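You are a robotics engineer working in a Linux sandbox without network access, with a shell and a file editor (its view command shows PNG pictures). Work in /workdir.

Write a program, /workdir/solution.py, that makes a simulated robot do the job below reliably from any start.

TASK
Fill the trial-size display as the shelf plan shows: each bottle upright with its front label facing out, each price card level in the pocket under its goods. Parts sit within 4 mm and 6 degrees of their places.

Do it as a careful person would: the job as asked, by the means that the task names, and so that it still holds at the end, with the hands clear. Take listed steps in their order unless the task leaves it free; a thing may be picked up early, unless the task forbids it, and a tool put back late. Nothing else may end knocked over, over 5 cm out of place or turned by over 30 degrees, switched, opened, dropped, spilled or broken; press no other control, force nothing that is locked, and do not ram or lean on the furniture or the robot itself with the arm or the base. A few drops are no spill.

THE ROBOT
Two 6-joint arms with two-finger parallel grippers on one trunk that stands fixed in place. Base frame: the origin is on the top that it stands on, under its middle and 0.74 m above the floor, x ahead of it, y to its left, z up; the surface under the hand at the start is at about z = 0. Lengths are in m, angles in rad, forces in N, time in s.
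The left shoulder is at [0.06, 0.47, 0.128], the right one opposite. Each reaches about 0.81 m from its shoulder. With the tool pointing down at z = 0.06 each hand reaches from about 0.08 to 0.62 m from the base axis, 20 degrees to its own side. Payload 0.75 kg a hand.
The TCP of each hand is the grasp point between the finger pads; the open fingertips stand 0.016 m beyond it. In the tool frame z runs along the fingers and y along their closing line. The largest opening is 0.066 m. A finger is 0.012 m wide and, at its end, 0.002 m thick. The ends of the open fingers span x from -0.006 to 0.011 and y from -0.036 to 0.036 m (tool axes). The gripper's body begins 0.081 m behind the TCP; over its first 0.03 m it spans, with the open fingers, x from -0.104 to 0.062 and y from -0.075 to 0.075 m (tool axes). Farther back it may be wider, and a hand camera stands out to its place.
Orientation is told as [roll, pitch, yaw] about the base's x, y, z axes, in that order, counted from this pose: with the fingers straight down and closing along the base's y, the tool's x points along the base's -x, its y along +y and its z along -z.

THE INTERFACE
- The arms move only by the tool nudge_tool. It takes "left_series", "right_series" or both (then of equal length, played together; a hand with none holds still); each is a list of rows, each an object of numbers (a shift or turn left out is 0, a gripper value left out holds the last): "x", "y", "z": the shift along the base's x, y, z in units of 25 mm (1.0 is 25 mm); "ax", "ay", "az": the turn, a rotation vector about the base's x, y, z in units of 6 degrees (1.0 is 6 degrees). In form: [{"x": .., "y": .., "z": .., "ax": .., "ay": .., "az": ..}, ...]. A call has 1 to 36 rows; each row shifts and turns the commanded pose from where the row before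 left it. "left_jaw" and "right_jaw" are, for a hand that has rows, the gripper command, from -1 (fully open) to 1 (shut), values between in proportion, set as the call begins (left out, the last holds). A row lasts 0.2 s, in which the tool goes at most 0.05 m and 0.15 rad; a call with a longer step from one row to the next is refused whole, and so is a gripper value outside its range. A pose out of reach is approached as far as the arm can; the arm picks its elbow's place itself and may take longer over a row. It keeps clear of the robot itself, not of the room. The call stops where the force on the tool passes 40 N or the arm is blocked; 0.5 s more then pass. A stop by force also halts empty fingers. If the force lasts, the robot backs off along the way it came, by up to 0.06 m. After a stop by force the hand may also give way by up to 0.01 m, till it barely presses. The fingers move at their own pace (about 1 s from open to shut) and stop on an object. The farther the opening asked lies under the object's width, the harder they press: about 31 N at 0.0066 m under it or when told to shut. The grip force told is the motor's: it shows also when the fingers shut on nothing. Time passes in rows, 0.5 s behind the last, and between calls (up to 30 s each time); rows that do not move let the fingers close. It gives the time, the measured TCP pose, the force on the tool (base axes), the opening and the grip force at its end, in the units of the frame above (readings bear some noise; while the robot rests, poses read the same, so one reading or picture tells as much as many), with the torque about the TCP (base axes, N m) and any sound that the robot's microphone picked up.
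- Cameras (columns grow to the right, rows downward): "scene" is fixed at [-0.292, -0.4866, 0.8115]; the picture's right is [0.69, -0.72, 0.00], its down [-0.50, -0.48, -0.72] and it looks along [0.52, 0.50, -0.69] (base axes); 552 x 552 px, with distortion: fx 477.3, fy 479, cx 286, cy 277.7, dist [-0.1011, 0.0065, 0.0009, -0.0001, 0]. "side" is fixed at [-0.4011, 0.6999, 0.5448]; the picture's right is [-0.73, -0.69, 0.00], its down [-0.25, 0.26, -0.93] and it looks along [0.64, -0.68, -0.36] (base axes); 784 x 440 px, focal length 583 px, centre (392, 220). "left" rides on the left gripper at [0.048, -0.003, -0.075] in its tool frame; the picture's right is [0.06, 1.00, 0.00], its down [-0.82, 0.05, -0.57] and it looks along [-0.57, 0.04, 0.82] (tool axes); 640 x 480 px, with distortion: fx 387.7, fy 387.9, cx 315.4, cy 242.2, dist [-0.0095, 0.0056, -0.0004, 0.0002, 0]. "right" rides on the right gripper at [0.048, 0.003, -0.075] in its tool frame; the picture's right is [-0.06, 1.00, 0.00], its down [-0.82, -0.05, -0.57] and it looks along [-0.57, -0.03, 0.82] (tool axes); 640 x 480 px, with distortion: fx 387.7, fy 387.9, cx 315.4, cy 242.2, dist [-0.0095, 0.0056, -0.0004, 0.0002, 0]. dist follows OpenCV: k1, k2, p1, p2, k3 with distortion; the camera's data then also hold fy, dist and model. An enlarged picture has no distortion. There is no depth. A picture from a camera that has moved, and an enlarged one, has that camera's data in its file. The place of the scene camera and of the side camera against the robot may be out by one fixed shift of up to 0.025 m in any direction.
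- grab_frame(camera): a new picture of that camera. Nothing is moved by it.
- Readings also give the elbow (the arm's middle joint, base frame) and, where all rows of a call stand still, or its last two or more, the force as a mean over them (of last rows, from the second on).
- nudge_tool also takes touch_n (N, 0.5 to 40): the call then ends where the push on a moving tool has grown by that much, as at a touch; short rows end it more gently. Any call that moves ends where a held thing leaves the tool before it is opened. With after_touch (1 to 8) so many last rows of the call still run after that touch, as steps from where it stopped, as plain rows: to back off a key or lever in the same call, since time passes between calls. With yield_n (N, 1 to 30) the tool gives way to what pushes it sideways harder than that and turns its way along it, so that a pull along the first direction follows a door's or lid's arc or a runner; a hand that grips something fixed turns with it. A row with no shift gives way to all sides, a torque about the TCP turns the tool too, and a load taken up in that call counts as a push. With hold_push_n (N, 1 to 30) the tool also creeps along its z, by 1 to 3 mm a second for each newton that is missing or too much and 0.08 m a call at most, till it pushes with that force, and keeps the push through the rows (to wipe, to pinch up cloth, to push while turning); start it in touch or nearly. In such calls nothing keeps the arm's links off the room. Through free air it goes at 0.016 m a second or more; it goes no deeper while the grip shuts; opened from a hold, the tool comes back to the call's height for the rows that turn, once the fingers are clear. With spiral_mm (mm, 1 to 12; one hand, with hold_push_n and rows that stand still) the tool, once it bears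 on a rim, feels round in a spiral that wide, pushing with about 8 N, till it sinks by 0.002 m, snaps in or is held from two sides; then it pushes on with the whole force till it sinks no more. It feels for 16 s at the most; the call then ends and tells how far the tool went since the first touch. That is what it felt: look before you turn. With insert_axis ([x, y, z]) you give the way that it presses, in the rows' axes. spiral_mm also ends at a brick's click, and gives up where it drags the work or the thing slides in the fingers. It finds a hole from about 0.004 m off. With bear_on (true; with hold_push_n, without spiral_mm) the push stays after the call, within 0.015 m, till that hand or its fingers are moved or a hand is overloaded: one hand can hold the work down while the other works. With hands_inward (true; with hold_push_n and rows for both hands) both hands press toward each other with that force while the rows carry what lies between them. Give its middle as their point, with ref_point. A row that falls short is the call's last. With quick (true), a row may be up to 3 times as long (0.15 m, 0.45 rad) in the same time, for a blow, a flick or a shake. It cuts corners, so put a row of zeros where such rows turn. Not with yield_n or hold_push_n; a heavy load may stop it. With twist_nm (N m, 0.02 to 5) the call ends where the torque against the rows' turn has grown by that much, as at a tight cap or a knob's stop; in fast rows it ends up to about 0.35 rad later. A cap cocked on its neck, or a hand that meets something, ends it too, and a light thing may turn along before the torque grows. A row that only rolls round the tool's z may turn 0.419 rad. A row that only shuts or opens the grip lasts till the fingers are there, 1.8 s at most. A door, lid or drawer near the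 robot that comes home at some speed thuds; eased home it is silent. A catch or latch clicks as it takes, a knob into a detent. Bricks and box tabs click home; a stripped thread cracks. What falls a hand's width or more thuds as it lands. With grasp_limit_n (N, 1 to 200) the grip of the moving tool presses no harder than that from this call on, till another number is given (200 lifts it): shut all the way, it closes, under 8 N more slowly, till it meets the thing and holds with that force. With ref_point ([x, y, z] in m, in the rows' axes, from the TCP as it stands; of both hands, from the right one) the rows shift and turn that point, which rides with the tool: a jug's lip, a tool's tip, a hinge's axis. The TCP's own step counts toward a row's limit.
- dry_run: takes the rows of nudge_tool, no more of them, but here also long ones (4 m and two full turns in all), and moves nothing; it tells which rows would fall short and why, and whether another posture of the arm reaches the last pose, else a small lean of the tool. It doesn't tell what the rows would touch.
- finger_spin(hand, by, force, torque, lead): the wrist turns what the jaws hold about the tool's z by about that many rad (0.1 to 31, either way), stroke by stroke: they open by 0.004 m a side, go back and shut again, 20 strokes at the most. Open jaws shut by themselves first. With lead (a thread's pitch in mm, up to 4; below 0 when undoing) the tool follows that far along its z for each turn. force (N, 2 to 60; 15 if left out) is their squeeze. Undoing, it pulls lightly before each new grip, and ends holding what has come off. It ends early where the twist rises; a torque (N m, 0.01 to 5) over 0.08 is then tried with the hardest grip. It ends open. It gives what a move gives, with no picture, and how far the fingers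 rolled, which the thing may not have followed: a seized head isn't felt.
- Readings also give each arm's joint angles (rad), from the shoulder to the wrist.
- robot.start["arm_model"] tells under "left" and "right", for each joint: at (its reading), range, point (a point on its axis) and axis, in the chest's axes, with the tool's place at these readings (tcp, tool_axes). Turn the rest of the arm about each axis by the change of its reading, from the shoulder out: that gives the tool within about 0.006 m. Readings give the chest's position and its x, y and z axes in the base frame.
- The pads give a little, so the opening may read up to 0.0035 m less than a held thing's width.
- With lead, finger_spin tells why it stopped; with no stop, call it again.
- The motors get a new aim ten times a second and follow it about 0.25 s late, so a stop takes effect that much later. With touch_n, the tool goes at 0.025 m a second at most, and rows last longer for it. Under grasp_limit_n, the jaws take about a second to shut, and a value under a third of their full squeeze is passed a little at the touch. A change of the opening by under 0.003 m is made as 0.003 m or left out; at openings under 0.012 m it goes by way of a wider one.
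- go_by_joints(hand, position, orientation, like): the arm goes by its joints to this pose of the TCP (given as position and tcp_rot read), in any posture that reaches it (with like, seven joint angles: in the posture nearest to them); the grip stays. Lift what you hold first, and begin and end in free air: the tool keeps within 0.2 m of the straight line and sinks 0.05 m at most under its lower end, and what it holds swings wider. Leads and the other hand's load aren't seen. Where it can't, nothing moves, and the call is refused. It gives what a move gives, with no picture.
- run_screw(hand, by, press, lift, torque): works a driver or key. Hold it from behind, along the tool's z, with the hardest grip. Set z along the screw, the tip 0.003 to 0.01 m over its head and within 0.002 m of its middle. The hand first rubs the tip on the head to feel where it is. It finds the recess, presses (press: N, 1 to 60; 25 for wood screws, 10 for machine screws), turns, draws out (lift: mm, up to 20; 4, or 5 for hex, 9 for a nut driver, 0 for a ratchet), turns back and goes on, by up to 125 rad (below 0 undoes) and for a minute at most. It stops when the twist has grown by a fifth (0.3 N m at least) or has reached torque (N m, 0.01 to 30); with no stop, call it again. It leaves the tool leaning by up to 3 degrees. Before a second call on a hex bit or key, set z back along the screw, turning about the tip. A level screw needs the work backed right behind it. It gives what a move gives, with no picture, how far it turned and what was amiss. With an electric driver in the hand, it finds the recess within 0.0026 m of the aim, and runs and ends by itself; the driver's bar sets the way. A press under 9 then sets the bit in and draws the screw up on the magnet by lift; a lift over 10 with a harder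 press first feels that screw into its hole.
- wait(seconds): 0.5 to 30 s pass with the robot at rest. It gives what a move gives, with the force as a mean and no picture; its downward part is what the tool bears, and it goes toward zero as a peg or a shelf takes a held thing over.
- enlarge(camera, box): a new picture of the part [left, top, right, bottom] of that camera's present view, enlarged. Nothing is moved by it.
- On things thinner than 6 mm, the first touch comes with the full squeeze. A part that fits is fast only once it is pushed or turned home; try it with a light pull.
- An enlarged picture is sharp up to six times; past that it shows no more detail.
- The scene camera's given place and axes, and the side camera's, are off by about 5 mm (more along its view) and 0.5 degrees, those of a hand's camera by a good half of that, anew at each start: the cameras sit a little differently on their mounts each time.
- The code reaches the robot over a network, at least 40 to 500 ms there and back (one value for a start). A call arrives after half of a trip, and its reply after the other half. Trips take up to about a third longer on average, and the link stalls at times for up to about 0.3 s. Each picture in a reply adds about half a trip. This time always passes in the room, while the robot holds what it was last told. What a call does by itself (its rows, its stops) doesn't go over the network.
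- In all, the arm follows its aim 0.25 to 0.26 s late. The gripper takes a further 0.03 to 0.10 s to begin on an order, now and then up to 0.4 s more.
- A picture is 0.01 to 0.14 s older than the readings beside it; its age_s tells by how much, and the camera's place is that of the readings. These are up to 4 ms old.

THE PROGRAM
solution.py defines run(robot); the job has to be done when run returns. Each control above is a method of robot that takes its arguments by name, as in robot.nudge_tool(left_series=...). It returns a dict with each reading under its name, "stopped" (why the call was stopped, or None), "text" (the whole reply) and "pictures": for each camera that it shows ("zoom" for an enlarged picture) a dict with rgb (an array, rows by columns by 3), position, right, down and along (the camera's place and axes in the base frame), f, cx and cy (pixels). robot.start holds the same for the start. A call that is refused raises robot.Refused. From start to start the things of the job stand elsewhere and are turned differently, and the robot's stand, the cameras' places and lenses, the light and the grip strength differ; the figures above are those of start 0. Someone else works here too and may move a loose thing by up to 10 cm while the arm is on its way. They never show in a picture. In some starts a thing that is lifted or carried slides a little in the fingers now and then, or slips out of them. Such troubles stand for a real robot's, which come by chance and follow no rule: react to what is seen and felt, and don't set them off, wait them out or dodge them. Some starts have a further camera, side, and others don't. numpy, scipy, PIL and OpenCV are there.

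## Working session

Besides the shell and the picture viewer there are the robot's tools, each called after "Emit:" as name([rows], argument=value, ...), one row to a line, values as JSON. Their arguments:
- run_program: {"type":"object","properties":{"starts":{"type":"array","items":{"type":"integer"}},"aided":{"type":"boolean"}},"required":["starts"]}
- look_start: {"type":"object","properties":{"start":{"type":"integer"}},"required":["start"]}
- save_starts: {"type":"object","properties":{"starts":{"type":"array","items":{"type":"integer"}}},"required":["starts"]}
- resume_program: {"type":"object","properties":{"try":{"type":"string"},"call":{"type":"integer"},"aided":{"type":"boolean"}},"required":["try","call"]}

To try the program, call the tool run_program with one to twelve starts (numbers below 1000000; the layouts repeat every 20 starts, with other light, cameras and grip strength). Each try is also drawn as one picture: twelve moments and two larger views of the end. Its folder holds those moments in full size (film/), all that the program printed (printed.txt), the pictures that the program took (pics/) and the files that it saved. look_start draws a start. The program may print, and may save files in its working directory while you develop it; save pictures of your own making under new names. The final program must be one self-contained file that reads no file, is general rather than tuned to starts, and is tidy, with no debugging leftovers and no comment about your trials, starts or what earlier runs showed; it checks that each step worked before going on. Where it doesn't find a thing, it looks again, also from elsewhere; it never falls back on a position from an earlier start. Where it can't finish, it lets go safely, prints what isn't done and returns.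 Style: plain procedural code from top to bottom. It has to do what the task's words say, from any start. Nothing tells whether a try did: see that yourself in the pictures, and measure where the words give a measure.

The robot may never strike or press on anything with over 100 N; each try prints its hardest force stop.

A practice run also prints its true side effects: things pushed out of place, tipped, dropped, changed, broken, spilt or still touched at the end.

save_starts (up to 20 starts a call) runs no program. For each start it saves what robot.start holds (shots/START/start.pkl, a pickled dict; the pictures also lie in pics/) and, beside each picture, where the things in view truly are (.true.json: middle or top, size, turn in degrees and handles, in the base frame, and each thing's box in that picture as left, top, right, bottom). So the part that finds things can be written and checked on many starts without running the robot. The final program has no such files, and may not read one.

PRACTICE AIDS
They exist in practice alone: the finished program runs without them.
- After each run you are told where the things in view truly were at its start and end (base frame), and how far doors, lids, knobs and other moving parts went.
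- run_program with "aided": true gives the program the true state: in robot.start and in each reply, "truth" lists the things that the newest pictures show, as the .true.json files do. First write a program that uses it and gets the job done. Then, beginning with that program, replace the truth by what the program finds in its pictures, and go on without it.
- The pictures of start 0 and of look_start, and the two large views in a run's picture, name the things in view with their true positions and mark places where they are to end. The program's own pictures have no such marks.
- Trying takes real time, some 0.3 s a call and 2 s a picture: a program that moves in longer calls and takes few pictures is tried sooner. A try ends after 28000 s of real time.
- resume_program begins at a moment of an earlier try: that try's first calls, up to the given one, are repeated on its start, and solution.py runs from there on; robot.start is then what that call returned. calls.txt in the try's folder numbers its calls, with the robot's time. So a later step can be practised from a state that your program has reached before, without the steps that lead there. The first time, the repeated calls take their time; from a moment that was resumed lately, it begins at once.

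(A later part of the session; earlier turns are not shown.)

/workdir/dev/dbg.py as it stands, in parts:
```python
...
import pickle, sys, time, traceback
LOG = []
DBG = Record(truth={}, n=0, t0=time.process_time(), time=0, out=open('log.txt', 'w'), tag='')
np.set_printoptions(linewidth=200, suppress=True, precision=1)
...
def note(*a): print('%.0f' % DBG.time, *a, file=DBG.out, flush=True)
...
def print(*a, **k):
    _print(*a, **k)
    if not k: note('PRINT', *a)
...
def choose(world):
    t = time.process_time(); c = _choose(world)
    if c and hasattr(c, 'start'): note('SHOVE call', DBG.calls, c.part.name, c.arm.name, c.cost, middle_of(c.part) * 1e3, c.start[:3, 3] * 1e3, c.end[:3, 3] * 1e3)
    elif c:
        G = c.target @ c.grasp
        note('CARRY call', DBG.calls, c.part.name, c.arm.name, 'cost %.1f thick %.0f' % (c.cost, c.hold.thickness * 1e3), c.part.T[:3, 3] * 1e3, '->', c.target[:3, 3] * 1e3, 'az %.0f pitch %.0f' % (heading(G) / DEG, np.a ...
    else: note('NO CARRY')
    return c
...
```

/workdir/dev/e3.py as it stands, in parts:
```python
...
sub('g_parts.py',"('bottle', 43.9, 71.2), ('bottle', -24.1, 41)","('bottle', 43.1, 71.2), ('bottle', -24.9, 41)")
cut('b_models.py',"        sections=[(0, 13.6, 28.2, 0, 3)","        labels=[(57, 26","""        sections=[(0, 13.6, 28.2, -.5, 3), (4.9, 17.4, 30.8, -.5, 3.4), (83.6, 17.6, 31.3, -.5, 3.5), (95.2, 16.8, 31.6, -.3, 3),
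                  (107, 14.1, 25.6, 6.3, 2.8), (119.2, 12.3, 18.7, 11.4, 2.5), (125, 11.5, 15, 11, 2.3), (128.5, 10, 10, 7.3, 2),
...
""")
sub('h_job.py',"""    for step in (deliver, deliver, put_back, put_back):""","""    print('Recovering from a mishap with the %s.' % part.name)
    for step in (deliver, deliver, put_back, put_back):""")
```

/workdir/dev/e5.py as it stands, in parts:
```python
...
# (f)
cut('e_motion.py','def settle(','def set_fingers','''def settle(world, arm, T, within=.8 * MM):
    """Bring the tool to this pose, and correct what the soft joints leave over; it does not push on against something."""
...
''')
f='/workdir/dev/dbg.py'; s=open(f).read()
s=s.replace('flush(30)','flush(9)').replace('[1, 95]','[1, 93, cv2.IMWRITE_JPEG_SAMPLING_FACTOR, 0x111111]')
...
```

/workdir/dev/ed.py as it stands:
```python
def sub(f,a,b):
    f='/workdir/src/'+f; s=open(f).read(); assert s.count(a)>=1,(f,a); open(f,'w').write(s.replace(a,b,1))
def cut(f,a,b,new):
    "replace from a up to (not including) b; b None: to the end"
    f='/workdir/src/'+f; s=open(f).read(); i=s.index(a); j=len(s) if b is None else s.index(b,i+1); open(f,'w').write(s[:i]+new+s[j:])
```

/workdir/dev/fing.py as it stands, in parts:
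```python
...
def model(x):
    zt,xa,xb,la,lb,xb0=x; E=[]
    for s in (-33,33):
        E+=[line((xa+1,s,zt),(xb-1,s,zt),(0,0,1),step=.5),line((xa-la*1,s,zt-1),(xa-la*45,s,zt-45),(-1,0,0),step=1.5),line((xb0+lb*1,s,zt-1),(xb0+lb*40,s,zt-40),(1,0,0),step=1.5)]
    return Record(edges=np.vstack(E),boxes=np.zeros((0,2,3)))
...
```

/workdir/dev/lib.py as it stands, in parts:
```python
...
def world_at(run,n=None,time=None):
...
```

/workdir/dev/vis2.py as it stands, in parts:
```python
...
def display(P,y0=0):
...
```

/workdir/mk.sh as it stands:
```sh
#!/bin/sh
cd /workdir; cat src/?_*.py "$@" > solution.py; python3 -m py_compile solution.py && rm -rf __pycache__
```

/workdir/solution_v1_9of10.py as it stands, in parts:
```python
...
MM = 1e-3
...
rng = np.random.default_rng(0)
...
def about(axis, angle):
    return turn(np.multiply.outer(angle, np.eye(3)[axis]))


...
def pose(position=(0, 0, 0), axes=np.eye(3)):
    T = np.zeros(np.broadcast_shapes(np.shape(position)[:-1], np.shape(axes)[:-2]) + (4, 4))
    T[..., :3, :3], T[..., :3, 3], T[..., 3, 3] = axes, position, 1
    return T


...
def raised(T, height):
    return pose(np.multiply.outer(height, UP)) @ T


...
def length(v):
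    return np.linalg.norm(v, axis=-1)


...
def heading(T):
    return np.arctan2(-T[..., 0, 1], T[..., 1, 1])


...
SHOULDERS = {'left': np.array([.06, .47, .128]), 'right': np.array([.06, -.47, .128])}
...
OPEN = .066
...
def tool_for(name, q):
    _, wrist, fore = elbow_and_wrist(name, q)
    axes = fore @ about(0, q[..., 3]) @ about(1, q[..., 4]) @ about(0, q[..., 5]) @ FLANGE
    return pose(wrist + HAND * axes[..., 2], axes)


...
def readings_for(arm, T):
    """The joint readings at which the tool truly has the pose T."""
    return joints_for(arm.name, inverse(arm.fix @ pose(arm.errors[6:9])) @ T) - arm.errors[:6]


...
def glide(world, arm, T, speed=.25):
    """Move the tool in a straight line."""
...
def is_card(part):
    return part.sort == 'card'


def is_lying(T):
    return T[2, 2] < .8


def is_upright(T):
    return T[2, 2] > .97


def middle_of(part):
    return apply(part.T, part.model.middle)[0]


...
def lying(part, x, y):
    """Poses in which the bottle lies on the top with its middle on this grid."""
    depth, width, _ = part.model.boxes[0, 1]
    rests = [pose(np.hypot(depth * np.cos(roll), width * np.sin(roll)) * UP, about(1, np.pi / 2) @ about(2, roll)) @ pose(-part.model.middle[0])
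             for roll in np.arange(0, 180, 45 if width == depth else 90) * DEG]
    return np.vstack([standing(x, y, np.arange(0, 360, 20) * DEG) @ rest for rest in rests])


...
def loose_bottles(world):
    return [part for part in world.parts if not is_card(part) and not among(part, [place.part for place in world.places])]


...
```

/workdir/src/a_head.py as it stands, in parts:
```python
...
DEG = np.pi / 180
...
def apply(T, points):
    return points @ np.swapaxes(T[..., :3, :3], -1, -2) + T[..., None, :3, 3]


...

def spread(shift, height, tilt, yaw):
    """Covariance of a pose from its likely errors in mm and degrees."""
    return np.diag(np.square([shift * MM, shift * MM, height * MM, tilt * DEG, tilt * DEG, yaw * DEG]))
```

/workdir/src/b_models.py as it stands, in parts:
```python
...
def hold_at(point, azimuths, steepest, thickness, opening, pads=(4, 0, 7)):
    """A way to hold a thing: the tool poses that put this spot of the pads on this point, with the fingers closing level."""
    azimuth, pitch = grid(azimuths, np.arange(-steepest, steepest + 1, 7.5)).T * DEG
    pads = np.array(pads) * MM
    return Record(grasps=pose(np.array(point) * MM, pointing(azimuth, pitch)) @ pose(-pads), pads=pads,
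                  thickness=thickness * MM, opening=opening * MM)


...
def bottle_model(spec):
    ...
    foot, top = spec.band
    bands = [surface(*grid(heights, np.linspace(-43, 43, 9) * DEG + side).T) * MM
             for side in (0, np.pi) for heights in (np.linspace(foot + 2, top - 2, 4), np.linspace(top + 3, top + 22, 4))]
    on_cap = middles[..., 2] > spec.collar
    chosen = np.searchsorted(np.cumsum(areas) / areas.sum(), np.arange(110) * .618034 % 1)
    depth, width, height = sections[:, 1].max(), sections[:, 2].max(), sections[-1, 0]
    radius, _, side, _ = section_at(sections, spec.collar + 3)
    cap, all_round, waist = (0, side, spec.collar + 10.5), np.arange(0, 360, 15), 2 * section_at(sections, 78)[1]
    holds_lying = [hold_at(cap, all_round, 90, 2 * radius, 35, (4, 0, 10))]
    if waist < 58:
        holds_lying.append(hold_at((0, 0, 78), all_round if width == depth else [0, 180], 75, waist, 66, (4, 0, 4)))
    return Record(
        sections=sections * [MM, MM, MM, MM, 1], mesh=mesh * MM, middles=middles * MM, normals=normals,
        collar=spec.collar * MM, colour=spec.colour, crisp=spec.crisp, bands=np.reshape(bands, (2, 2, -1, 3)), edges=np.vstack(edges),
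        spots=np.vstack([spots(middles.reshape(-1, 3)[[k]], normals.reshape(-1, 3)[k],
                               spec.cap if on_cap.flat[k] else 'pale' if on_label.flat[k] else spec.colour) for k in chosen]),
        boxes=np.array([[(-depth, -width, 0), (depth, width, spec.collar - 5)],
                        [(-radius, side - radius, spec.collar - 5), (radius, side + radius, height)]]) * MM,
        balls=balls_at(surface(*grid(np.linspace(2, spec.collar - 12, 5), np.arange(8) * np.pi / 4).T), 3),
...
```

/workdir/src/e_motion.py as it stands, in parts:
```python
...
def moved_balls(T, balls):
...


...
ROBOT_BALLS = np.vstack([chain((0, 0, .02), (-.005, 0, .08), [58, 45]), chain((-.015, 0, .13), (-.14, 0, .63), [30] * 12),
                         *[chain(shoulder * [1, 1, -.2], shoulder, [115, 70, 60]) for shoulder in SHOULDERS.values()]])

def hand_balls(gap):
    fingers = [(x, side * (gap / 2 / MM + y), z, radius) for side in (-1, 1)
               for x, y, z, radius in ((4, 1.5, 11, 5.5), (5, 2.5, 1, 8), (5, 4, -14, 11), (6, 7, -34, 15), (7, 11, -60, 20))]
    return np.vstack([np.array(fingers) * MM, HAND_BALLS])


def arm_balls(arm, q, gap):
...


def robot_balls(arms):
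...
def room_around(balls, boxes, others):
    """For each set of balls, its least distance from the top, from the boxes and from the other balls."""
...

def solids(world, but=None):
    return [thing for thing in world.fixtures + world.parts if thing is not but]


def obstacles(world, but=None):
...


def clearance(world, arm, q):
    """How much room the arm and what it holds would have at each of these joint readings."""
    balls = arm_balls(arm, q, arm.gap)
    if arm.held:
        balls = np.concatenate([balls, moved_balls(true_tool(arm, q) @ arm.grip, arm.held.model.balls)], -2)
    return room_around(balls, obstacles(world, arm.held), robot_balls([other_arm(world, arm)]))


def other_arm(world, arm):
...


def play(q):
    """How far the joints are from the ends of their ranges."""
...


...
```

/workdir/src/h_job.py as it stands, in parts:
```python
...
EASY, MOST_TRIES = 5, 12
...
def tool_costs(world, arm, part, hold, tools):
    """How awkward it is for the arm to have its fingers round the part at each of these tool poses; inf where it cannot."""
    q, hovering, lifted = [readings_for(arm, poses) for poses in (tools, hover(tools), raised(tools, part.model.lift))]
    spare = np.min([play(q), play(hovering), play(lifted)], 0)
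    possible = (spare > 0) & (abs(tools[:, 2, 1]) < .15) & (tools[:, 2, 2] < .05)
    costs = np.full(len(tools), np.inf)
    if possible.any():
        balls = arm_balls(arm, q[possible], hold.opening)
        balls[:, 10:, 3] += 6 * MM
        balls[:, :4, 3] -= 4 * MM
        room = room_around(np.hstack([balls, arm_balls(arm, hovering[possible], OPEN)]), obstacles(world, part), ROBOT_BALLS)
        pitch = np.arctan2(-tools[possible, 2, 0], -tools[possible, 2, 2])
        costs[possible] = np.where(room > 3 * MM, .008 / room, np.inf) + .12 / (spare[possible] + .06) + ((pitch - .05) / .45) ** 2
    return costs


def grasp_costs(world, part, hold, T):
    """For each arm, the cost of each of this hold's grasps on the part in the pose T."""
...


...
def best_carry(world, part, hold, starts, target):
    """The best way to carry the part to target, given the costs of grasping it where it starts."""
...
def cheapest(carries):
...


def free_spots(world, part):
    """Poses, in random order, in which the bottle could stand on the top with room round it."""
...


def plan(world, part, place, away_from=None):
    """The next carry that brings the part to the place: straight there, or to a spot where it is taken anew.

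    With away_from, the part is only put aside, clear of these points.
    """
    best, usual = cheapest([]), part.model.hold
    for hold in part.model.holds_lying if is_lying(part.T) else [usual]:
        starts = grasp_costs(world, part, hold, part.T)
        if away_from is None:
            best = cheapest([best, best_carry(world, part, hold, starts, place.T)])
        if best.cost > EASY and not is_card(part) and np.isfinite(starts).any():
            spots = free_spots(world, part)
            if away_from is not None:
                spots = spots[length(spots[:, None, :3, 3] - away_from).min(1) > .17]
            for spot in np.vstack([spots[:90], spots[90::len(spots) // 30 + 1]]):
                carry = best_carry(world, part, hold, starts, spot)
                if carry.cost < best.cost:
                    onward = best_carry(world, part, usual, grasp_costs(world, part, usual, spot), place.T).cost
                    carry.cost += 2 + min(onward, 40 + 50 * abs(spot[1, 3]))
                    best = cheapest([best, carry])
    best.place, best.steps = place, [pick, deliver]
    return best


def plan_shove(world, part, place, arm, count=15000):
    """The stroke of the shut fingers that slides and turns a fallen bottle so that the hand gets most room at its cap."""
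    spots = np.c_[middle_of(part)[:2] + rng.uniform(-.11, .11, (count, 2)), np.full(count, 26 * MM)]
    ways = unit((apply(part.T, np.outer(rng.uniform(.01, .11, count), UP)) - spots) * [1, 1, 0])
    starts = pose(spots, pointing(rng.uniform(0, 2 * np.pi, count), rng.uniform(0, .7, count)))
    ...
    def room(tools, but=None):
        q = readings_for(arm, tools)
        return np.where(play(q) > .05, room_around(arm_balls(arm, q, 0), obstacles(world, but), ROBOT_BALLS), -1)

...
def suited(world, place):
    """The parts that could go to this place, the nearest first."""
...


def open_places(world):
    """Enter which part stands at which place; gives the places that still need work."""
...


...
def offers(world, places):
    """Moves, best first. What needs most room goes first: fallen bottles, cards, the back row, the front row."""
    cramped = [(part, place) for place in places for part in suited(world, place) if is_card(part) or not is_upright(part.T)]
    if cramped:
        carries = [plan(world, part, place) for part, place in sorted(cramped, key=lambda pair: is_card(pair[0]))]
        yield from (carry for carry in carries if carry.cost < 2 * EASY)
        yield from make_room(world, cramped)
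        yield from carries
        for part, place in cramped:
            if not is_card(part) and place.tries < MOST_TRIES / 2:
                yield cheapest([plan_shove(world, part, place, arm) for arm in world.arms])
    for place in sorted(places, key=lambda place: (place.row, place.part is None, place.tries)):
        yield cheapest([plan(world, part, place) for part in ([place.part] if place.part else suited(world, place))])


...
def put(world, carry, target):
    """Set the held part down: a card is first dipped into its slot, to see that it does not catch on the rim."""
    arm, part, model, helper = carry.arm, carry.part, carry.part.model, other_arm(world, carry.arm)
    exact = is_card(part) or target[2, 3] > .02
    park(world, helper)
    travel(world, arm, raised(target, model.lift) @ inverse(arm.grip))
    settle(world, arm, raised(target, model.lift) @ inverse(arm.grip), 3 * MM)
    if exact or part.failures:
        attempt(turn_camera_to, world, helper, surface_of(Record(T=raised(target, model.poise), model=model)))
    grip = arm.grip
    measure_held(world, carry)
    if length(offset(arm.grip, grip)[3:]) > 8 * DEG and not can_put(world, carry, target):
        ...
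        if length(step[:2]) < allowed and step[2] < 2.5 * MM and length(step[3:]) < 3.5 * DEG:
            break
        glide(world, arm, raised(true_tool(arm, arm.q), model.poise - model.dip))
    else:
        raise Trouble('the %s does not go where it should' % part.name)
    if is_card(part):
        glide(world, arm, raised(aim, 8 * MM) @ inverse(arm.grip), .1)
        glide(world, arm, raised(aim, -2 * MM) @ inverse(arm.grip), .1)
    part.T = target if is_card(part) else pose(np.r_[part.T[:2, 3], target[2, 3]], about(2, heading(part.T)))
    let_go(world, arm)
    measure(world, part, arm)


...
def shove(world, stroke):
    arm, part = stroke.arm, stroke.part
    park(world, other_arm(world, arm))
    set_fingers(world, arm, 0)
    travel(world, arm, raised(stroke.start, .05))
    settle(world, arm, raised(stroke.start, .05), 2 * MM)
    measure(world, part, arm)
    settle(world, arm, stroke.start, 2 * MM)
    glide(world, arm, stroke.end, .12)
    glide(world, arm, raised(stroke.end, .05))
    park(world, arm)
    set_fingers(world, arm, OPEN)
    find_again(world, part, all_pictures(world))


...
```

```bash
cd /workdir; cp -r src src_v1; cd dev; sed -n 126,132p ../src/b_models.py; sed -n '/^def world_at/,$p' lib.py; python3 - <<'E'
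from ed import *
sub('e_motion.py','''

def hand_balls(gap):''','''
# The robot keeps each hand 10 mm from its arm's foot, which is two upright cylinders of these radii and heights.
FOOT_RADII, FOOT_HEIGHTS = np.array([(108, 38), (74, 158)]) * MM


def hand_balls(gap):''')
sub('e_motion.py','''def solids(world''','''def room_by_foot(arm, q, gap):
    """How much nearer to the arm's own foot the robot would let the hand go, at each of these joint readings."""
    x, y, z, radius = np.moveaxis(moved_balls(tool_for(arm.name, q), hand_balls(gap)), -1, 0)[..., None]
    aside = np.hypot(x - SHOULDERS[arm.name][0], y - SHOULDERS[arm.name][1]) - FOOT_RADII
    return (np.hypot(np.maximum(aside, 0), np.maximum(z - FOOT_HEIGHTS, 0)) - radius).min((-2, -1)) - 10 * MM


def solids(world''')
sub('e_motion.py','''    return room_around(balls, obstacles(world, arm.held), robot_balls([other_arm(world, arm)]))''',
'''    room = room_around(balls, obstacles(world, arm.held), robot_balls([other_arm(world, arm)]))
    return np.minimum(room, room_by_foot(arm, q, arm.gap))''')
sub('h_job.py','''        pitch = np.arctan2(-tools[possible''','''        room = np.min([room, room_by_foot(arm, q[possible], hold.opening), room_by_foot(arm, hovering[possible], OPEN)], 0)
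        pitch = np.arctan2(-tools[possible''')
sub('h_job.py','''        return np.where(play(q) > .05, room_around(arm_balls(arm, q, 0), obstacles(world, but), ROBOT_BALLS), -1)''',
'''        allowed = (play(q) > .05) & (room_by_foot(arm, q, 0) > 8 * MM)
        return np.where(allowed, room_around(arm_balls(arm, q, 0), obstacles(world, but), ROBOT_BALLS), -1)''')
sub('b_models.py','hold_at(cap, all_round, 90,','hold_at(cap, all_round, 135,')
sub('b_models.py','[0, 180], 75, waist','[0, 180], 135, waist')
sub('h_job.py','''    best.place, best.steps = place, [pick, deliver]
    return best
''','''    if best.cost > 3 * EASY and is_lying(part.T):
        best = cheapest([best] + [plan_relaying(world, part, hold) for hold in part.model.holds_lying])
    best.place, best.steps = place, [pick, deliver]
    return best


def plan_relaying(world, part, hold):
    """The best carry that lays a fallen bottle down elsewhere, where there is room to stand it up."""
    best, starts = cheapest([]), grasp_costs(world, part, hold, part.T)
    if not np.isfinite(starts).any():
        return best
    spots = free_spots(world, part) @ pose(-middle_of(part) * [1, 1, 0]) @ part.T
    spots = spots[room_around(moved_balls(raised(spots, .03), part.model.balls), obstacles(world, part), ROBOT_BALLS) > 25 * MM]
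    from_cap_end = hold.grasps[hold.grasps[:, 2, 2] < -.55]
    for spot in spots[rng.permutation(len(spots))[:150]]:
        carry = best_carry(world, part, hold, starts, spot)
        if carry.cost + 2 * EASY < best.cost:
            carry.cost += 2 * EASY + min(tool_costs(world, arm, part, hold, spot @ from_cap_end).min() for arm in world.arms)
            best = cheapest([best, carry])
    return best
''')
sub('h_job.py','exact = is_card(part) or target[2, 3] > .02','exact = is_card(part) or is_upright(target) and target[2, 3] > .02')
sub('h_job.py','pose(np.r_[part.T[:2, 3], target[2, 3]], about(2, heading(part.T)))','pose(np.r_[part.T[:2, 3], target[2, 3]], target[:3, :3])')
E
grep -n "heading" ../src/*.py; sed -n '/^def plan_shove/,/^def suited/p;/^def offers/,/^def choose/p' ../src/h_job.py | head -5
```

```text
                               spec.cap if on_cap.flat[k] else 'pale' if on_label.flat[k] else spec.colour) for k in chosen]),
        boxes=np.array([[(-depth, -width, 0), (depth, width, spec.collar - 5)],
                        [(-radius, side - radius, spec.collar - 5), (radius, side + radius, height)]]) * MM,
        balls=balls_at(surface(*grid(np.linspace(2, spec.collar - 12, 5), np.arange(8) * np.pi / 4).T), 3),
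        hold=hold_at(cap, all_round, 60, 2 * radius, 46), holds_lying=holds_lying,
        lift=28 * MM, poise=6 * MM, dip=-2.5 * MM, middle=np.array([[0, 0, height / 2]]) * MM)

def world_at(run,n=None,time=None):
    L=pickle.load(open(f'/workdir/runs/{run}/log.pkl','rb'))
    d=[d for d in L if (d['n']==n if n else d['time']<=time)][-1]
    w=Record(display=Record(model=D,T=d['display']),places=[],d=d)
    w.parts=[Record(name=k+' '+s,sort=s,kind=k,T=T,model=MODELS[s,k],failures=[]) for s,k,T in d['parts']]
    w.fixtures=[w.display]
    if len(d['fixtures'])==3:
        w.board,w.rail=Record(model=board_model(),T=d['fixtures'][1]),Record(model=rail_model(),T=d['fixtures'][2]); w.fixtures+=[w.board,w.rail]
    w.no_go=[Record(T=d['display'],model=Record(boxes=np.array(NO_GO)*MM))]
    w.arms=[Record(name=h,side=1 if h=='left' else -1,fix=pose(),sightings=[],**a) for h,a in d['arms'].items()]
    for a in w.arms:
        if a.held:
            t=true_tool(a,a.q); a.held=min([p for p in w.parts if p.name==a.held],key=lambda p:length(p.T[:2,3]-t[:2,3])); a.grip=inverse(t)@a.held.T
    for kind,y in zip(['floor cleaner','disinfectant','toilet cleaner','bathroom cleaner'],(135,45,-45,-135)):
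        for row,(sort,x,z) in enumerate(ROWS): w.places.append(Record(sort=sort,kind=kind,row=row,T=w.display.T@pose(np.array([x,y,z])*MM),part=None,tries=0))
    ys=[T[1,3] for s,k,T in [d for d in L if len(d['parts'])>=8][0]['parts']]; w.span=min(ys),max(ys)
    w.cameras={n:Record(arm=None) for n in ('left','right','scene','side')}
    return w
../src/a_head.py:95:def heading(T):
def plan_shove(world, part, place, arm, count=15000):
    """The stroke of the shut fingers that slides and turns a fallen bottle so that the hand gets most room at its cap."""
    spots = np.c_[middle_of(part)[:2] + rng.uniform(-.11, .11, (count, 2)), np.full(count, 26 * MM)]
    ways = unit((apply(part.T, np.outer(rng.uniform(.01, .11, count), UP)) - spots) * [1, 1, 0])
    starts = pose(spots, pointing(rng.uniform(0, 2 * np.pi, count), rng.uniform(0, .7, count)))
```

```bash
cd /workdir/dev; python3 - <<'E'
from ed import *
cut('a_head.py','def heading','def spread','')
h='def heading(T): return np.arctan2(-T[..., 0, 1], T[..., 1, 1])\n'
s=open('dbg.py').read(); open('dbg.py','w').write(s.replace('LOG = []\n','LOG = []\n'+h,1))
open('lib.py','a').write(h)
sub('h_job.py','''    cramped = [(part, place) for place in places for part in suited(world, place) if is_card(part) or not is_upright(part.T)]
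''','''    cramped = [(part, place) for place in places if place.tries < MOST_TRIES - 3
               for part in suited(world, place) if is_card(part) or not is_upright(part.T)]
''')
sub('h_job.py','''        yield from carries
        for part, place in cramped:
            if not is_card(part) and place.tries < MOST_TRIES / 2:
''','''        yield from (carry for carry in carries if np.isfinite(carry.cost) and len(carry.part.failures) < 4)
        for part, place in cramped:
            if not is_card(part):
''')
sub('h_job.py','''    glide(world, arm, raised(stroke.end, .05))
''','''    glide(world, arm, raised(stroke.end, .05))
    del part.failures[1:]
''')
E
cat > q1.py <<'E'
from lib import *
import time
def tell(c):
    if not np.isfinite(c.cost): return 'none'
    if hasattr(c,'start'): return 'shove %.3f'%c.cost
    G=c.part.T@c.grasp
    return '%s %s cost %.1f thick %.0f gpitch %.0f foot %.0f -> %s'%('relay' if is_lying(c.target) else 'stand' if c.target[2,3]<.02 else 'place',c.arm.name,c.cost,c.hold.thickness*1e3,np.degrees(np.arccos(-c.grasp[2,2])),1e3*room_by_foot(c.arm,readings_for(c.arm,G)[None],c.hold.opening)[0],apply(c.target,c.part.model.middle)[0]*1e3)
if __name__=='__main__':
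  for run in ['028_start197','028_start177','028_start165','028_start185','029']:
    if run=='029':
        w=world_at('028_start171',time=1100); p=max([p for p in w.parts if p.name=='disinfectant bottle'],key=lambda p:p.T[1,3]+p.T[2,3])
        for az in (77,-103,167,140,120):
            p.T=w.display.T@pose((.227-.3534,.391-.08,.0225),about(2,az*DEG)@about(1,np.pi/2))@pose(-p.model.middle[0])
            t=time.time(); open_places(w); print(az,tell(choose(w)),round(time.time()-t,1))
    else:
        w=world_at(run,time=170); t=time.time(); print(run,tell(choose(w)),round(time.time()-t,1))
E
python3 q1.py
```

```text
028_start197 place left cost 8.1 thick 23 gpitch 53 foot 8 -> [384.3  208.57 137.1 ] 0.7
028_start177 place left cost 8.1 thick 23 gpitch 53 foot 7 -> [381.49 209.82 137.1 ] 0.6
028_start165 place left cost 0.9 thick 22 gpitch 8 foot 123 -> [399.84  90.05 146.2 ] 1.7
028_start185 place left cost 0.9 thick 22 gpitch 8 foot 123 -> [403.5   88.48 146.2 ] 2.1
77 place left cost 7.3 thick 23 gpitch 53 foot 19 -> [403.16 133.45 137.1 ] 0.9
-103 place left cost 7.6 thick 23 gpitch 60 foot 68 -> [403.16 133.45 137.1 ] 1.0
167 place left cost 1.6 thick 22 gpitch 15 foot 132 -> [403.71  43.46 146.2 ] 0.1
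140 place left cost 1.6 thick 22 gpitch 15 foot 132 -> [403.71  43.46 146.2 ] 0.1
120 place left cost 1.6 thick 22 gpitch 15 foot 132 -> [403.71  43.46 146.2 ] 0.1
```

```bash
cd /workdir/dev; sed -i 's/(77,-103,167,140,120)/(95,103,110)/; s/for run in \[.*\]:/for run in ["029"]:/' q1.py; python3 q1.py; cat > q2.py <<'E'
from q1 import *
import collections
R=np.random.default_rng(int(sys.argv[1])); C=collections.Counter(); t0=time.time()
while time.time()-t0<420:
    run=R.choice(['028_start171','028_start180','028_start182','028_start196','028_start183','028_start188','028_start177','028_start185'])
    w=world_at(run,time=R.uniform(700,1700))
    for a in w.arms: a.held=None
    places=open_places(w); loose=[p for p in loose_bottles(w) if p.T[2,3]<.01 and is_upright(p.T)]
    if not loose or any(.01<p.T[2,3] for p in loose_bottles(w)): continue
    p=loose[R.integers(len(loose))]; x,y=p.T[:2,3]
    for k in range(200):
        az=R.uniform(0,2*np.pi); d=R.uniform(.05,.13); a2=az+R.normal(0,.5)
        Ts=lying(p,[x+d*np.cos(a2)],[y+d*np.sin(a2)]); ok=abs(Ts[:,2,0])>.9 if p.kind!='disinfectant' else np.ones(len(Ts),bool)
        Ts=Ts[ok]; T=Ts[np.argmax(Ts[:,:2,2]@[np.cos(az),np.sin(az)]+R.normal(0,.01,len(Ts)))]
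        if room_around(moved_balls(raised(T,.012),p.model.balls)[None],obstacles(w,p),ROBOT_BALLS)[0]>0: break
    else: continue
    p.T=T; t=time.time(); steps=[]
    for k in range(7):
        c=choose(w)
        if c is None: steps.append('NONE'); break
        c.place.tries+=1
        if hasattr(c,'start'): steps.append('shove'); break
        steps.append('other' if c.part is not p else 'relay' if is_lying(c.target) else 'up')
        c.part.T=c.target
        if steps[-1]=='up': break
    key=' '.join(s for s in steps if s!='other') or 'never'; C[key]+=1
    if key!='up': print(run,p.name,(apply(T,p.model.middle)[0]-w.display.T[:3,3]+[.3534,0,0])*1e3,T[:2,2],steps,round(time.time()-t))
print(C)
E
export OMP_NUM_THREADS=1 OPENBLAS_NUM_THREADS=1; python3 q2.py 1 > q2a.txt 2>&1 & python3 q2.py 2 > q2b.txt 2>&1; wait; cat q2a.txt q2b.txt | cut -c1-170
```

```text
95 place left cost 1.6 thick 22 gpitch 15 foot 132 -> [403.71  43.46 146.2 ] 0.8
103 place left cost 1.6 thick 22 gpitch 15 foot 132 -> [403.71  43.46 146.2 ] 0.1
110 place left cost 1.6 thick 22 gpitch 15 foot 132 -> [403.71  43.46 146.2 ] 0.1
028_start180 toilet cleaner bottle [411.95 222.39  17.6 ] [ 0.94 -0.34] ['other', 'shove'] 8
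028_start196 bathroom cleaner bottle [434.93 261.47  17.2 ] [-0.5  -0.87] ['other', 'relay', 'up'] 6
028_start185 floor cleaner bottle [ 187.94 -340.23   16.9 ] [-1.  0.] ['shove'] 5
028_start177 bathroom cleaner bottle [ 334.01 -237.72   17.2 ] [0.94 0.34] ['other', 'other', 'other', 'relay', 'up'] 4
028_start196 bathroom cleaner bottle [583.47 281.84  17.2 ] [ 0.94 -0.34] ['relay', 'up'] 6
028_start182 toilet cleaner bottle [ 429.83 -317.59   17.6 ] [ 0.77 -0.64] ['other', 'relay', 'up'] 4
028_start180 toilet cleaner bottle [ 299.99 -333.12   17.6 ] [-0.77 -0.64] ['shove'] 6
028_start177 bathroom cleaner bottle [ 298.54 -307.15   17.2 ] [-0.17 -0.98] ['other', 'other', 'relay', 'up'] 4
028_start177 floor cleaner bottle [ 152.19 -278.1    16.9 ] [-0.17 -0.98] ['other', 'relay', 'up'] 8
028_start171 toilet cleaner bottle [ 386.7  -234.57   17.6 ] [0.17 0.98] ['shove'] 6
028_start171 floor cleaner bottle [ 145.53 -353.27   16.9 ] [ 0.17 -0.98] ['relay', 'up'] 3
028_start185 bathroom cleaner bottle [ 265.32 -201.45   17.2 ] [-0.77  0.64] ['other', 'other', 'shove'] 10
028_start177 bathroom cleaner bottle [ 225.03 -315.76   17.2 ] [-0.5  -0.87] ['other', 'other', 'other', 'other', 'relay', 'up'] 11
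028_start183 disinfectant bottle [ 578.72 -294.59   22.7 ] [ 0.77 -0.64] ['relay', 'up'] 4
028_start171 floor cleaner bottle [  81.44 -149.02   16.9 ] [-0.94 -0.34] ['relay', 'up'] 3
028_start171 disinfectant bottle [ 595.94 -255.59   22.7 ] [0.94 0.34] ['shove'] 6
028_start185 disinfectant bottle [ 531.09 -247.1    22.7 ] [1. 0.] ['other', 'shove'] 11
028_start182 floor cleaner bottle [  55.47 -112.04   16.9 ] [-0.77  0.64] ['relay', 'up'] 4
028_start188 bathroom cleaner bottle [620.95 334.84  17.2 ] [0.94 0.34] ['other', 'other', 'relay', 'up'] 4
028_start180 bathroom cleaner bottle [576.68 263.45  17.2 ] [ 0.77 -0.64] ['relay', 'other', 'up'] 5
028_start185 disinfectant bottle [ 563.99 -314.82   22.7 ] [1. 0.] ['relay', 'other', 'up'] 9
028_start182 bathroom cleaner bottle [530.04 273.43  17.2 ] [1. 0.] ['relay', 'up'] 2
028_start196 toilet cleaner bottle [ 450.9  -326.47   17.6 ] [ 0.5  -0.87] ['other', 'relay', 'up'] 5
028_start183 toilet cleaner bottle [ 415.96 -324.69   17.6 ] [ 0.5  -0.87] ['other', 'relay', 'up'] 5
028_start188 disinfectant bottle [ 562.16 -340.72   22.7 ] [ 0.5  -0.87] ['other', 'relay', 'up'] 6
028_start185 bathroom cleaner bottle [366.47 239.14  17.2 ] [-0.5  -0.87] ['relay', 'up'] 2
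028_start182 bathroom cleaner bottle [372.59 252.11  17.2 ] [-0.77 -0.64] ['relay', 'up'] 3
028_start171 bathroom cleaner bottle [407.47 263.33  17.2 ] [-0.77 -0.64] ['relay', 'up'] 2
028_start182 toilet cleaner bottle [ 408.38 -316.62   17.6 ] [ 0.77 -0.64] ['other', 'relay', 'up'] 5
028_start171 toilet cleaner bottle [ 307.15 -252.38   17.6 ] [-0.5   0.87] ['other', 'relay', 'up'] 4
028_start183 disinfectant bottle [ 548.2  -347.55   22.7 ] [ 0.94 -0.34] ['shove'] 6
028_start180 floor cleaner bottle [414.19 239.87  16.9 ] [ 0.5  -0.87] ['other', 'other', 'other', 'relay', 'up'] 5
028_start188 disinfectant bottle [ 524.55 -358.78   22.7 ] [-0.17 -0.98] ['relay', 'up'] 1
028_start182 toilet cleaner bottle [ 271.23 -334.16   17.6 ] [-0.94 -0.34] ['other', 'shove'] 6
028_start180 disinfectant bottle [ 396.69 -325.72   22.7 ] [-0.77 -0.64] ['relay', 'up'] 3
028_start185 bathroom cleaner bottle [571.73 305.47  17.2 ] [1. 0.] ['relay', 'up'] 2
028_start180 bathroom cleaner bottle [537.38 319.23  17.2 ] [ 0.94 -0.34] ['relay', 'up'] 3
028_start171 toilet cleaner bottle [225.19 316.81  17.6 ] [-0.94 -0.34] ['other', 'shove'] 6
028_start188 toilet cleaner bottle [ 290.05 -300.85   17.6 ] [-0.94 -0.34] ['other', 'relay', 'up'] 4
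028_start171 disinfectant bottle [ 545.86 -310.64   22.7 ] [ 0.5  -0.87] ['relay', 'up'] 4
028_start188 floor cleaner bottle [ 129.43 -356.26   16.9 ] [-1.  0.] ['other', 'other', 'other', 'shove'] 7
028_start171 disinfectant bottle [ 520.22 -339.96   22.7 ] [-0.17 -0.98] ['other', 'relay', 'up'] 4
028_start182 disinfectant bottle [ 451.19 -226.33   22.7 ] [-0.5   0.87] ['other', 'relay', 'up'] 7
028_start188 disinfectant bottle [201.39 338.96  22.7 ] [-0.17  0.98] ['other', 'other', 'shove'] 6
028_start177 toilet cleaner bottle [ 393.09 -266.39   17.6 ] [0.94 0.34] ['other', 'other', 'other', 'other', 'other', 'relay', 'up'] 9
028_start196 disinfectant bottle [ 449.77 -339.27   22.7 ] [-0.77 -0.64] ['relay', 'up'] 1
028_start180 disinfectant bottle [ 471.54 -345.48   22.7 ] [-0.17 -0.98] ['other', 'relay', 'relay', 'relay', 'relay', 'relay', 'relay'] 33
028_start177 disinfectant bottle [ 571.18 -351.18   22.7 ] [-0.5  -0.87] ['shove'] 6
028_start183 disinfectant bottle [ 452.67 -355.95   22.7 ] [-0.94 -0.34] ['other', 'shove'] 9
Counter({'up': 56, 'relay up': 34, 'shove': 14, 'relay relay relay relay relay relay': 1})
028_start177 disinfectant bottle [ 603.61 -290.65   22.7 ] [1. 0.] ['other', 'other', 'NONE'] 16
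028_start171 toilet cleaner bottle [ 419.61 -327.27   17.6 ] [ 0.5  -0.87] ['other', 'relay', 'up'] 3
028_start180 toilet cleaner bottle [ 304.39 -306.3    17.6 ] [-0.77 -0.64] ['other', 'other', 'relay', 'up'] 3
028_start185 toilet cleaner bottle [ 462.81 -223.06   17.6 ] [1. 0.] ['other', 'other', 'other', 'other', 'shove'] 22
028_start171 toilet cleaner bottle [ 411.14 -249.55   17.6 ] [0.94 0.34] ['other', 'shove'] 8
028_start182 disinfectant bottle [ 475.8  -261.26   22.7 ] [-0.17  0.98] ['other', 'relay', 'up'] 3
028_start196 bathroom cleaner bottle [580.21 332.23  17.2 ] [0.94 0.34] ['relay', 'up'] 4
028_start171 toilet cleaner bottle [ 341.18 -241.05   17.6 ] [-0.5   0.87] ['other', 'other', 'other', 'shove'] 11
028_start183 disinfectant bottle [ 584.75 -308.4    22.7 ] [ 0.77 -0.64] ['relay', 'up'] 3
028_start185 floor cleaner bottle [ 391.69 -336.79   16.9 ] [1. 0.] ['other', 'other', 'other', 'shove'] 12
028_start188 disinfectant bottle [ 586.25 -362.3    22.7 ] [ 0.77 -0.64] ['relay', 'other', 'other', 'up'] 8
028_start185 toilet cleaner bottle [ 403.84 -342.28   17.6 ] [ 0.5  -0.87] ['other', 'other', 'other', 'shove'] 14
028_start171 bathroom cleaner bottle [445.97 252.54  17.2 ] [-0.77 -0.64] ['relay', 'up'] 2
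028_start177 bathroom cleaner bottle [ 342.57 -209.53   17.2 ] [1. 0.] ['other', 'shove'] 8
028_start180 floor cleaner bottle [  78.   -283.99   16.9 ] [-0.17 -0.98] ['relay', 'up'] 2
028_start182 toilet cleaner bottle [ 239.25 -330.53   17.6 ] [-1.  0.] ['other', 'shove'] 6
028_start177 disinfectant bottle [ 505.73 -365.57   22.7 ] [-0.77 -0.64] ['other', 'shove'] 8
028_start188 disinfectant bottle [ 628.29 -284.09   22.7 ] [1. 0.] ['other', 'other', 'other', 'other', 'other', 'NONE'] 45
028_start180 toilet cleaner bottle [ 278.95 -324.25   17.6 ] [-0.94 -0.34] ['shove'] 6
028_start171 bathroom cleaner bottle [ 239.31 -320.65   17.2 ] [-0.77 -0.64] ['other', 'other', 'relay', 'up'] 9
028_start188 toilet cleaner bottle [ 433.87 -288.88   17.6 ] [0.94 0.34] ['other', 'relay', 'up'] 3
028_start177 bathroom cleaner bottle [ 256.62 -315.53   17.2 ] [-0.17 -0.98] ['other', 'relay', 'up'] 8
028_start196 disinfectant bottle [ 596.94 -345.55   22.7 ] [ 0.5  -0.87] ['relay', 'up'] 1
028_start180 toilet cleaner bottle [359.57 236.87  17.6 ] [ 0.17 -0.98] ['other', 'shove'] 9
028_start188 toilet cleaner bottle [ 453.32 -347.24   17.6 ] [ 0.94 -0.34] ['other', 'shove'] 8
028_start177 toilet cleaner bottle [254.39 303.16  17.6 ] [-0.94  0.34] ['other', 'other', 'shove'] 6
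028_start188 disinfectant bottle [ 538.9  -335.55   22.7 ] [ 0.17 -0.98] ['relay', 'up'] 3
028_start177 disinfectant bottle [ 616.91 -282.51   22.7 ] [ 0.94 -0.34] ['other', 'other', 'NONE'] 21
028_start183 toilet cleaner bottle [ 299.58 -360.56   17.6 ] [-1.  0.] ['other', 'shove'] 9
028_start183 disinfectant bottle [ 450.87 -354.04   22.7 ] [-0.5  -0.87] ['other', 'relay', 'up'] 4
028_start196 bathroom cleaner bottle [622.73 283.12  17.2 ] [1. 0.] ['other', 'other', 'other', 'other', 'other', 'other', 'other'] 64
Counter({'up': 45, 'relay up': 14, 'shove': 13, 'NONE': 3, 'never': 1})
```

```bash
cd /workdir/dev; python3 - <<'E'
from ed import *
cut('h_job.py','def plan(world','def plan_relaying','''def plan(world, part, place, away_from=None):
    """The next carry that brings the part to the place: straight there, or to a spot where it is taken anew.

    With away_from, the part is only put aside, clear of these points.
    """
    best, usual, easiest = cheapest([]), part.model.hold, np.inf
    for hold in part.model.holds_lying if is_lying(part.T) else [usual]:
        starts = grasp_costs(world, part, hold, part.T)
        if away_from is None:
            best = cheapest([best, best_carry(world, part, hold, starts, place.T)])
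        if best.cost > EASY and not is_card(part) and np.isfinite(starts).any():
            spots = free_spots(world, part)
            if away_from is not None:
                spots = spots[length(spots[:, None, :3, 3] - away_from).min(1) > .17]
            for spot in np.vstack([spots[:90], spots[90::len(spots) // 30 + 1]]):
                carry = best_carry(world, part, hold, starts, spot)
                easiest = min(easiest, carry.cost)
                if carry.cost < best.cost:
                    onward = best_carry(world, part, usual, grasp_costs(world, part, usual, spot), place.T).cost
                    carry.cost += 2 + min(onward, 40 + 50 * abs(spot[1, 3]))
                    best = cheapest([best, carry])
    if is_lying(part.T) and min(best.cost, easiest) > 2.5 * EASY:
        best = cheapest([best] + [plan_relaying(world, part, hold) for hold in part.model.holds_lying])
    best.place, best.steps = place, [pick, deliver]
    return best


''')
E
cat > q3.py <<'E'
from q1 import *
for az in (95,103,110):
    w=world_at('028_start171',time=1100); p=max([p for p in w.parts if p.name=='disinfectant bottle'],key=lambda p:p.T[1,3]+p.T[2,3])
    for a in w.arms: a.held=None
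    p.T=w.display.T@pose((.227-.3534,.391-.08,.0225),about(2,az*DEG)@about(1,np.pi/2))@pose(-p.model.middle[0])
    for k in range(5):
        t=time.time(); c=choose(w); print(az,c.part.name,tell(c),round(time.time()-t,1))
        if hasattr(c,'start'): print(c.start[:3,3],c.end[:3,3]); break
        c.part.T=c.target
        if is_upright(p.T): break
E
python3 q3.py; cd ..; python3 - <<'E'
s=open('dev/dbg.py').read()
a="note('CARRY call', DBG.calls,"
s=s.replace(a,"note('CARRY%s call' % (' RELAY' * bool(is_lying(c.target))), DBG.calls,")
open('dev/dbg.py','w').write(s)
E
```

```text
95 toilet cleaner bottle place left cost 1.6 thick 22 gpitch 15 foot 132 -> [403.71  43.46 146.2 ] 0.9
95 disinfectant bottle place left cost 13.7 thick 45 gpitch 90 foot 7 -> [403.16 133.45 137.1 ] 3.1
103 toilet cleaner bottle place left cost 1.6 thick 22 gpitch 15 foot 132 -> [403.71  43.46 146.2 ] 0.1
103 disinfectant bottle place left cost 13.5 thick 45 gpitch 90 foot 10 -> [403.16 133.45 137.1 ] 3.1
110 toilet cleaner bottle place left cost 1.6 thick 22 gpitch 15 foot 132 -> [403.71  43.46 146.2 ] 0.1
110 disinfectant bottle place left cost 12.7 thick 45 gpitch 82 foot 5 -> [403.16 133.45 137.1 ] 1.8
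```

```bash
cd /workdir; ./mk.sh dev/dbg.py dev/fault.py; rm -rf runs/00* runs/01[0-9]_*
```

```text
(no output)
```

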